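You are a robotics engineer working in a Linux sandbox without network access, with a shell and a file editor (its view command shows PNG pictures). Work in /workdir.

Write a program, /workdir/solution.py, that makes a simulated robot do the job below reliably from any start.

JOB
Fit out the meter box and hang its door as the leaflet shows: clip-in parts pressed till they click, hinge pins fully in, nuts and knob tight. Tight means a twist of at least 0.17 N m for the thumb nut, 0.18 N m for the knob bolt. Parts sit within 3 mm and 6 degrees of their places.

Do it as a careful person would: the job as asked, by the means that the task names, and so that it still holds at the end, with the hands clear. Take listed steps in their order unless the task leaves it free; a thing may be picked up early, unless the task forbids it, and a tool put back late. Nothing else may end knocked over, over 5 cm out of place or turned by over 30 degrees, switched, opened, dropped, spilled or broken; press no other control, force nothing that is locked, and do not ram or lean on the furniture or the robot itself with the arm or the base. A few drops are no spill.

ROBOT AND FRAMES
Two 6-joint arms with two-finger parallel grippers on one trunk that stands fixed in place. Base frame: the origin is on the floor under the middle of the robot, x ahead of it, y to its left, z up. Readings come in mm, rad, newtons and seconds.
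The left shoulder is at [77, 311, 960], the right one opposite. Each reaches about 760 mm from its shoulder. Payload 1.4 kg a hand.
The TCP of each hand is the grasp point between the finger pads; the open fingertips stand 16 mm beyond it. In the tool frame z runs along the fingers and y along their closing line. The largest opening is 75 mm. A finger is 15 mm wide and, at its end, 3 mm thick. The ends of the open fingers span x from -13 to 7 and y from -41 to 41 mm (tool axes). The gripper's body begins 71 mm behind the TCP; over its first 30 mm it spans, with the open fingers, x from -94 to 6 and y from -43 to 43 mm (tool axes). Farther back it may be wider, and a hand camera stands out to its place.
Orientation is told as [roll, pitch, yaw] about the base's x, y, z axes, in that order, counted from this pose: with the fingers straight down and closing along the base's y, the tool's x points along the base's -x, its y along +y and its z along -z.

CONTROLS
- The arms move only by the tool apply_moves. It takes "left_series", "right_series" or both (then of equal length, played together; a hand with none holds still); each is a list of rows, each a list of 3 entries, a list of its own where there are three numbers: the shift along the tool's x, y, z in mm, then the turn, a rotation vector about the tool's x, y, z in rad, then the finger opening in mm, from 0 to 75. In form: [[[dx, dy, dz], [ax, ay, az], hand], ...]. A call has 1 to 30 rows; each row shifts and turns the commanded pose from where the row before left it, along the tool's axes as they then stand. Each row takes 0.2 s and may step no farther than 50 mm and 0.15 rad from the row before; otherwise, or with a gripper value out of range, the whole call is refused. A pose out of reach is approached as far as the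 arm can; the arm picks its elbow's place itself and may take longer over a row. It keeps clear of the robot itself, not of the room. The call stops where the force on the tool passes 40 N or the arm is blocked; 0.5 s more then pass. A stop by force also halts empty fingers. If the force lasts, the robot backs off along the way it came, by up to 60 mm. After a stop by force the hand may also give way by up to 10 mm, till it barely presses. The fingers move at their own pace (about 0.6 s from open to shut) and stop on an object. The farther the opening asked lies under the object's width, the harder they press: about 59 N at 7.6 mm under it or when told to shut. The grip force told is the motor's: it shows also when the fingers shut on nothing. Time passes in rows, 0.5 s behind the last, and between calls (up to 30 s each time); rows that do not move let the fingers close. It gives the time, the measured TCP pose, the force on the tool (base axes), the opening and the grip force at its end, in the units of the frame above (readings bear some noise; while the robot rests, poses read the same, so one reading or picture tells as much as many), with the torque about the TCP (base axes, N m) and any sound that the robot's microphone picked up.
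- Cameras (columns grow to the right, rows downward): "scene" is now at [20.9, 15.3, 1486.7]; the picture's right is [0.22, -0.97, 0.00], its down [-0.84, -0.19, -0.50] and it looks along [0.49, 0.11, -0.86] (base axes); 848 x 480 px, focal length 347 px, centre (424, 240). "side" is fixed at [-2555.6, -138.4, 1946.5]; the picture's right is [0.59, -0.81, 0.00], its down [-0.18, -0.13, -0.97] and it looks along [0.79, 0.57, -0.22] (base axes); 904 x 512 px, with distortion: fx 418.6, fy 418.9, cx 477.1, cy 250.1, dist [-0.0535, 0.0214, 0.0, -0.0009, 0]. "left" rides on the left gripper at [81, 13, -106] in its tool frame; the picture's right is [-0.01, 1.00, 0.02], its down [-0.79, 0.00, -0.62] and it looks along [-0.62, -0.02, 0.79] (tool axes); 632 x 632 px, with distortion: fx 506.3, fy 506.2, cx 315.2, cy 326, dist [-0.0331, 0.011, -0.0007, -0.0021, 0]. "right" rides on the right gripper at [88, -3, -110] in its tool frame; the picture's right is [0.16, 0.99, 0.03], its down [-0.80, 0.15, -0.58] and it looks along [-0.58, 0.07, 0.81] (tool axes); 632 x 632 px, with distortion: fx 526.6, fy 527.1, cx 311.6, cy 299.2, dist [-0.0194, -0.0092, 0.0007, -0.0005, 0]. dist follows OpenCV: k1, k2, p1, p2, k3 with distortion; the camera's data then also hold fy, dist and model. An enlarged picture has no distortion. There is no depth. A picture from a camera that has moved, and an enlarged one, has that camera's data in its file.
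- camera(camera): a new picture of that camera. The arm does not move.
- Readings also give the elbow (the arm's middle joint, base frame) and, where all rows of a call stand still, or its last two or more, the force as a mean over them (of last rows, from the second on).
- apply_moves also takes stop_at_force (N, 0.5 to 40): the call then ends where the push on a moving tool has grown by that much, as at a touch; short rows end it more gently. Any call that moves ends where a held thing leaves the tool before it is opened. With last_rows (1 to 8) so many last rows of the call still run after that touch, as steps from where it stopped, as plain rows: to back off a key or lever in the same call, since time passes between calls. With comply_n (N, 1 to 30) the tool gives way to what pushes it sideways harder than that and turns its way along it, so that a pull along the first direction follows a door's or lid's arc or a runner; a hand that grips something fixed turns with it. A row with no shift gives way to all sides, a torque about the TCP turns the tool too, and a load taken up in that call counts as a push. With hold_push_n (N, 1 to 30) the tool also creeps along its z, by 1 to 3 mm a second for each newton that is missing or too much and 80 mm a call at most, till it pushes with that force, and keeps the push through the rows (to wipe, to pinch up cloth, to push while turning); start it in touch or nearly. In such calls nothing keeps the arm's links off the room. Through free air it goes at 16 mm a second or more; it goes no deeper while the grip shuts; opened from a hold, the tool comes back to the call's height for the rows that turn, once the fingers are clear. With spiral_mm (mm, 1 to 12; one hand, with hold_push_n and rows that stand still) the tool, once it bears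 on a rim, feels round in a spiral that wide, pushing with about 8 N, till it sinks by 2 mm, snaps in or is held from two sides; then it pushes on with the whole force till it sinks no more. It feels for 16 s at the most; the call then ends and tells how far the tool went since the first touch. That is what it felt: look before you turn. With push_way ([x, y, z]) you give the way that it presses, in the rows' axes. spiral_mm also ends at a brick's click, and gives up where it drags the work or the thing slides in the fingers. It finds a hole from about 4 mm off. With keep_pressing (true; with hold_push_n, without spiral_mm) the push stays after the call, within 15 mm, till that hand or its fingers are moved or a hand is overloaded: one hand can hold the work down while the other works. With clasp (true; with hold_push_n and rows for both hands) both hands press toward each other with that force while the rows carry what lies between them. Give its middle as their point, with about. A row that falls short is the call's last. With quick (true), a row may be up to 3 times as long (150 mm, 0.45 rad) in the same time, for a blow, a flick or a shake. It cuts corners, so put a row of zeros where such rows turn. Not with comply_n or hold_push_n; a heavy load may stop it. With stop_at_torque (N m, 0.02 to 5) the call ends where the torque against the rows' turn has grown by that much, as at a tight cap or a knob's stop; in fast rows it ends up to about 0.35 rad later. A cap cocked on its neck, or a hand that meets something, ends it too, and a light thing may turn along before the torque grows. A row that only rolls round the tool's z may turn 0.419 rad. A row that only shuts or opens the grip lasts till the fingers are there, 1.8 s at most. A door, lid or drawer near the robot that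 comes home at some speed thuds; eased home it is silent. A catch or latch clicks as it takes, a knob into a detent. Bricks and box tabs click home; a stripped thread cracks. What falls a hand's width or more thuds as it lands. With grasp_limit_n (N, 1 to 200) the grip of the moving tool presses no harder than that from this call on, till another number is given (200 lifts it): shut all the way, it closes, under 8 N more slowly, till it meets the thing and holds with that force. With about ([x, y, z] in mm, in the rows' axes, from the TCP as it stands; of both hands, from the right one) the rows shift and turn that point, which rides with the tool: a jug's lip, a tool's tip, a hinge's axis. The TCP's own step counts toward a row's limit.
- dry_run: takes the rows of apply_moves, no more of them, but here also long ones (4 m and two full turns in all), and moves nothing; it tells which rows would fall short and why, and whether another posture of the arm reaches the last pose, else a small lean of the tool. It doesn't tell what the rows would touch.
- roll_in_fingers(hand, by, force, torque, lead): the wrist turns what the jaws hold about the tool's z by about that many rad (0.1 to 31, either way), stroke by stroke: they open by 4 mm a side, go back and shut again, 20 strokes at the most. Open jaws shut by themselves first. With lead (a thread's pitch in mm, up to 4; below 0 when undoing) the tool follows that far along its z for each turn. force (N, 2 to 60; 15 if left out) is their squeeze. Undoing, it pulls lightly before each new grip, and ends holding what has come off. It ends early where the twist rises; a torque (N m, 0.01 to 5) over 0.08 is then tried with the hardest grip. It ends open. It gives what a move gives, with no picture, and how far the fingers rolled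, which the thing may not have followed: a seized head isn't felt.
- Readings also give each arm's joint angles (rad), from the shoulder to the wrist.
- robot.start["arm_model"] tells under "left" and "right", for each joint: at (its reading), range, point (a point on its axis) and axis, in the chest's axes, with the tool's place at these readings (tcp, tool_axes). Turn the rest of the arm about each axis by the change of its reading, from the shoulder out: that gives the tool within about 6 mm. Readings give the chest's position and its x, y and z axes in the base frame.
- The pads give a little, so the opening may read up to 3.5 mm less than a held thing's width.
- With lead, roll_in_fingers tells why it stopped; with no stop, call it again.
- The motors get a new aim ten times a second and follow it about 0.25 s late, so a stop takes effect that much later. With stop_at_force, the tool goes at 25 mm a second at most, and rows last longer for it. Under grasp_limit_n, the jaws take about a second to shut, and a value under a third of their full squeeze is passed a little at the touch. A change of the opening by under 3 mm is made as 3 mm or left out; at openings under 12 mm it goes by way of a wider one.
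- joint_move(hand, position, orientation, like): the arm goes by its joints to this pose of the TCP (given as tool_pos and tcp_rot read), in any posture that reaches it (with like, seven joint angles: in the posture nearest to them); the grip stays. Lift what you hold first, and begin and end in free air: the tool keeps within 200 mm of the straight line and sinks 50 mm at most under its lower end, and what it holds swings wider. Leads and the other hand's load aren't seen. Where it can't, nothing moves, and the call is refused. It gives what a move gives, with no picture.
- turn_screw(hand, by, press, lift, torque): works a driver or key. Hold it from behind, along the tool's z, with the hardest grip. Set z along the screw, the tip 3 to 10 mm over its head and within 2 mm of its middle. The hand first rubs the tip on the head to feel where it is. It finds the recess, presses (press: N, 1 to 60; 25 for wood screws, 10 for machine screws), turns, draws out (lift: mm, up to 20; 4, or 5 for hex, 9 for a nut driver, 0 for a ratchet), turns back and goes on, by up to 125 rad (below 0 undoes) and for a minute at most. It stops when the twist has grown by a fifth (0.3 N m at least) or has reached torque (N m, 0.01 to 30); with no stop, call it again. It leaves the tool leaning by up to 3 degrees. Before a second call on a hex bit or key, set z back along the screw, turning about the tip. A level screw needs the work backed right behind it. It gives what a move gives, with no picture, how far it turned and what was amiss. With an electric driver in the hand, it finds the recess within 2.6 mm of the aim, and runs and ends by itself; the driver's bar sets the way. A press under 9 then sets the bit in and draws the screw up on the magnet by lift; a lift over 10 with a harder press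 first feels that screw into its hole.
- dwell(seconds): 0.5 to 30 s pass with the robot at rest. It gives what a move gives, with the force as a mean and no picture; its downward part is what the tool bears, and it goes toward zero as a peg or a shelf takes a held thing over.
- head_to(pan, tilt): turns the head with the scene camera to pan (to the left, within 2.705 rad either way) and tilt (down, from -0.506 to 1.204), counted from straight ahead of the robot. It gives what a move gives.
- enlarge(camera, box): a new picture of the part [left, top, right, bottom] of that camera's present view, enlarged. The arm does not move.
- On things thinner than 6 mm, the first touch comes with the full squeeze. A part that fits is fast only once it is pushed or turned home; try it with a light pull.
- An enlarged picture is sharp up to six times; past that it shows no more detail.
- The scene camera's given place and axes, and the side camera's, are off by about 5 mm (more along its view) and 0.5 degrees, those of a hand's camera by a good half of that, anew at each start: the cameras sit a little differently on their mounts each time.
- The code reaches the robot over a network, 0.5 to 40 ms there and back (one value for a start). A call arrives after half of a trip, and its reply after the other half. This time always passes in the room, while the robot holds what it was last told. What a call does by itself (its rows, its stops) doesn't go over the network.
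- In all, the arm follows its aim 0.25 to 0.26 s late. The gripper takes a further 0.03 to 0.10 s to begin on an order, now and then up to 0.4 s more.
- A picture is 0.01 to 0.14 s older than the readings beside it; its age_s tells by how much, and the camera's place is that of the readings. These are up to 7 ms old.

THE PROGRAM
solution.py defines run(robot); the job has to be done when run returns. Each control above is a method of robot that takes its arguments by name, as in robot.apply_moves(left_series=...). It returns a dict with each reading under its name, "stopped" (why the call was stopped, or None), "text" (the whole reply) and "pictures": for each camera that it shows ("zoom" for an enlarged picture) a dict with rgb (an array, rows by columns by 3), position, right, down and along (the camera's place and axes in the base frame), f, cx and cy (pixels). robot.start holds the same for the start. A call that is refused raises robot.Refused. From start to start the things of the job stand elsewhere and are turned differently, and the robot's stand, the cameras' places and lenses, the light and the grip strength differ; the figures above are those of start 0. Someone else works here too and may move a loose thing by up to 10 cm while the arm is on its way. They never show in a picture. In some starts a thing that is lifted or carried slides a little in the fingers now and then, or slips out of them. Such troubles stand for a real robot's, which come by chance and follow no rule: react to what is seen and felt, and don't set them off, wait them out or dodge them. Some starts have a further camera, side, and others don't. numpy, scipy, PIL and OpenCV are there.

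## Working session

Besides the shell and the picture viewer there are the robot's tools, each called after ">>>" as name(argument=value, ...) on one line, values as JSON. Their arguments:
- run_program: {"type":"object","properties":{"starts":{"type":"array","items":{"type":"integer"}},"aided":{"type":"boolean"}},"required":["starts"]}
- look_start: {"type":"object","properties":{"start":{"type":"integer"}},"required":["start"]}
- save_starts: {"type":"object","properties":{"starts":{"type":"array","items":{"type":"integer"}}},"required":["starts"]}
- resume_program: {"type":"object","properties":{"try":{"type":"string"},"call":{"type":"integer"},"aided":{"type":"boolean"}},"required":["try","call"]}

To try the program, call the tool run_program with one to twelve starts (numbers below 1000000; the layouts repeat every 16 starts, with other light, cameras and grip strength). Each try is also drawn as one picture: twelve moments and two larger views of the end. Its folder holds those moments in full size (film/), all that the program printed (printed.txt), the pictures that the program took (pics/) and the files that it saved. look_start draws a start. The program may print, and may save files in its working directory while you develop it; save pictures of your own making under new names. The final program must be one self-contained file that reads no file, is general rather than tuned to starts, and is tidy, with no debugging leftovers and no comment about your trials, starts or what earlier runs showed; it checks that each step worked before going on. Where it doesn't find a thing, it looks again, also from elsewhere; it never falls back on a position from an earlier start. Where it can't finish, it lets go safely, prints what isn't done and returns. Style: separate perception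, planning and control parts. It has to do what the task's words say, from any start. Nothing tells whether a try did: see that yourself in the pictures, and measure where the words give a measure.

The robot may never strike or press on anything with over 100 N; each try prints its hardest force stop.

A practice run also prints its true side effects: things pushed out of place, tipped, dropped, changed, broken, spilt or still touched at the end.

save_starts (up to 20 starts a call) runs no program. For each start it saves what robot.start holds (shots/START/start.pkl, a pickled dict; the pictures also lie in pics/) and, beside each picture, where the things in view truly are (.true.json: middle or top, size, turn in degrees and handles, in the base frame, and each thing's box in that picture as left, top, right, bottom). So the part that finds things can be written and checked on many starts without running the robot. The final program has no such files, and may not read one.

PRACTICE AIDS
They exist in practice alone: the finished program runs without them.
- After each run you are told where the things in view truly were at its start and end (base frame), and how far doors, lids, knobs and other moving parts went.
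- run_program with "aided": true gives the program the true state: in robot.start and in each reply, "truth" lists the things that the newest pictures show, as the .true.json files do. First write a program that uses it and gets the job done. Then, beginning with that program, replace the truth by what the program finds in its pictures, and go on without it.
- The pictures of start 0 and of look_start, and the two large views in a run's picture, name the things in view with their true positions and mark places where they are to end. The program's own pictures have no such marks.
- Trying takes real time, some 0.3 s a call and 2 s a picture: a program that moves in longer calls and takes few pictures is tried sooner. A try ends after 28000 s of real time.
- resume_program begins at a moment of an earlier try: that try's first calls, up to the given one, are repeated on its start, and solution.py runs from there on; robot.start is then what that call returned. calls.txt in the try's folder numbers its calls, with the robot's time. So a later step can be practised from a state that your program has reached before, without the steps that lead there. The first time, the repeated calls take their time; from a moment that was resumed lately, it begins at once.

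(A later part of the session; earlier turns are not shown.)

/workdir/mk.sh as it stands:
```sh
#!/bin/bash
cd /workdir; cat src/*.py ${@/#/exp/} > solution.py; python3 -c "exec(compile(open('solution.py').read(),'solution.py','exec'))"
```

View /tmp/s2.jpg

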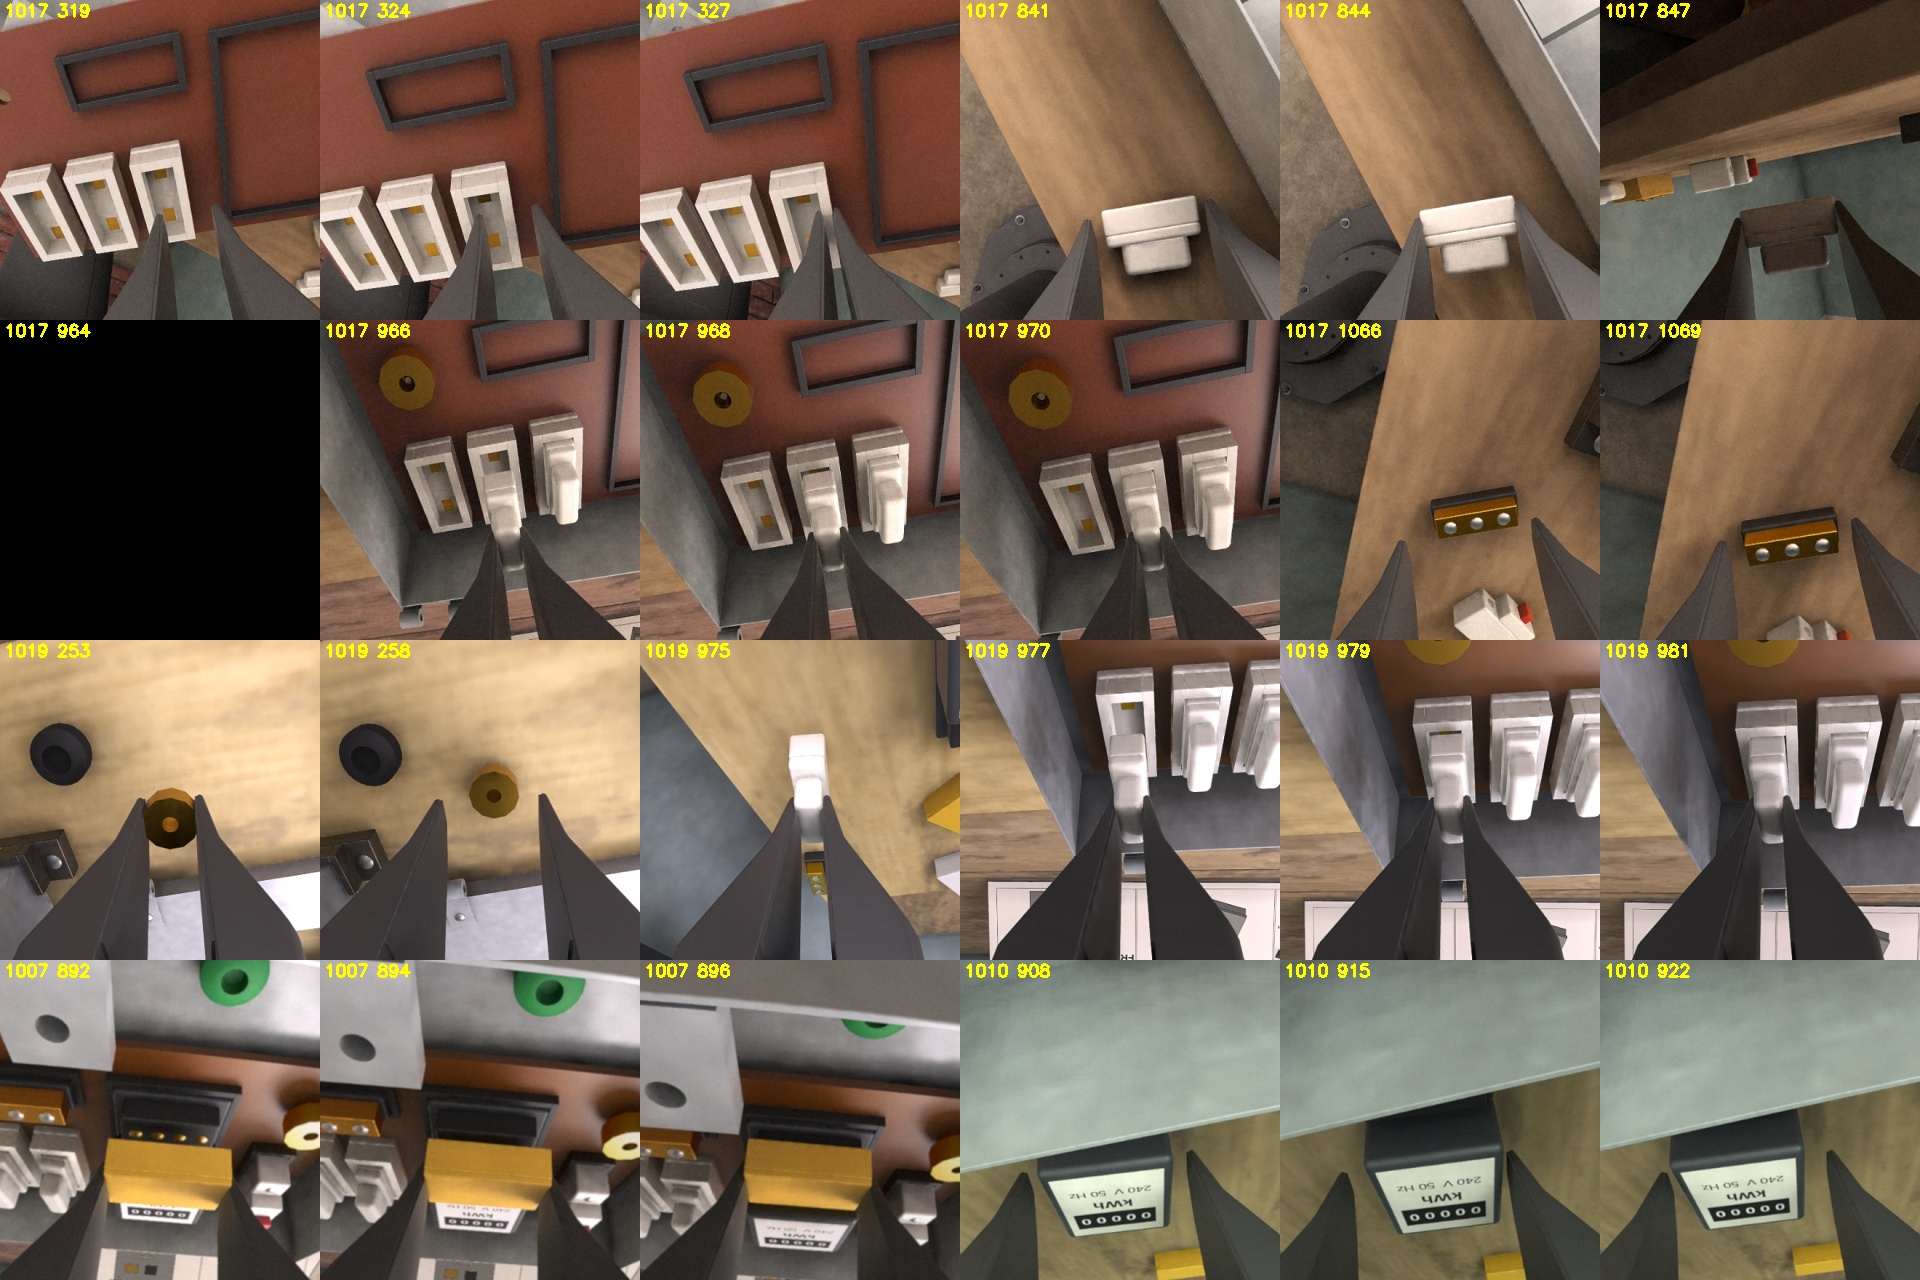

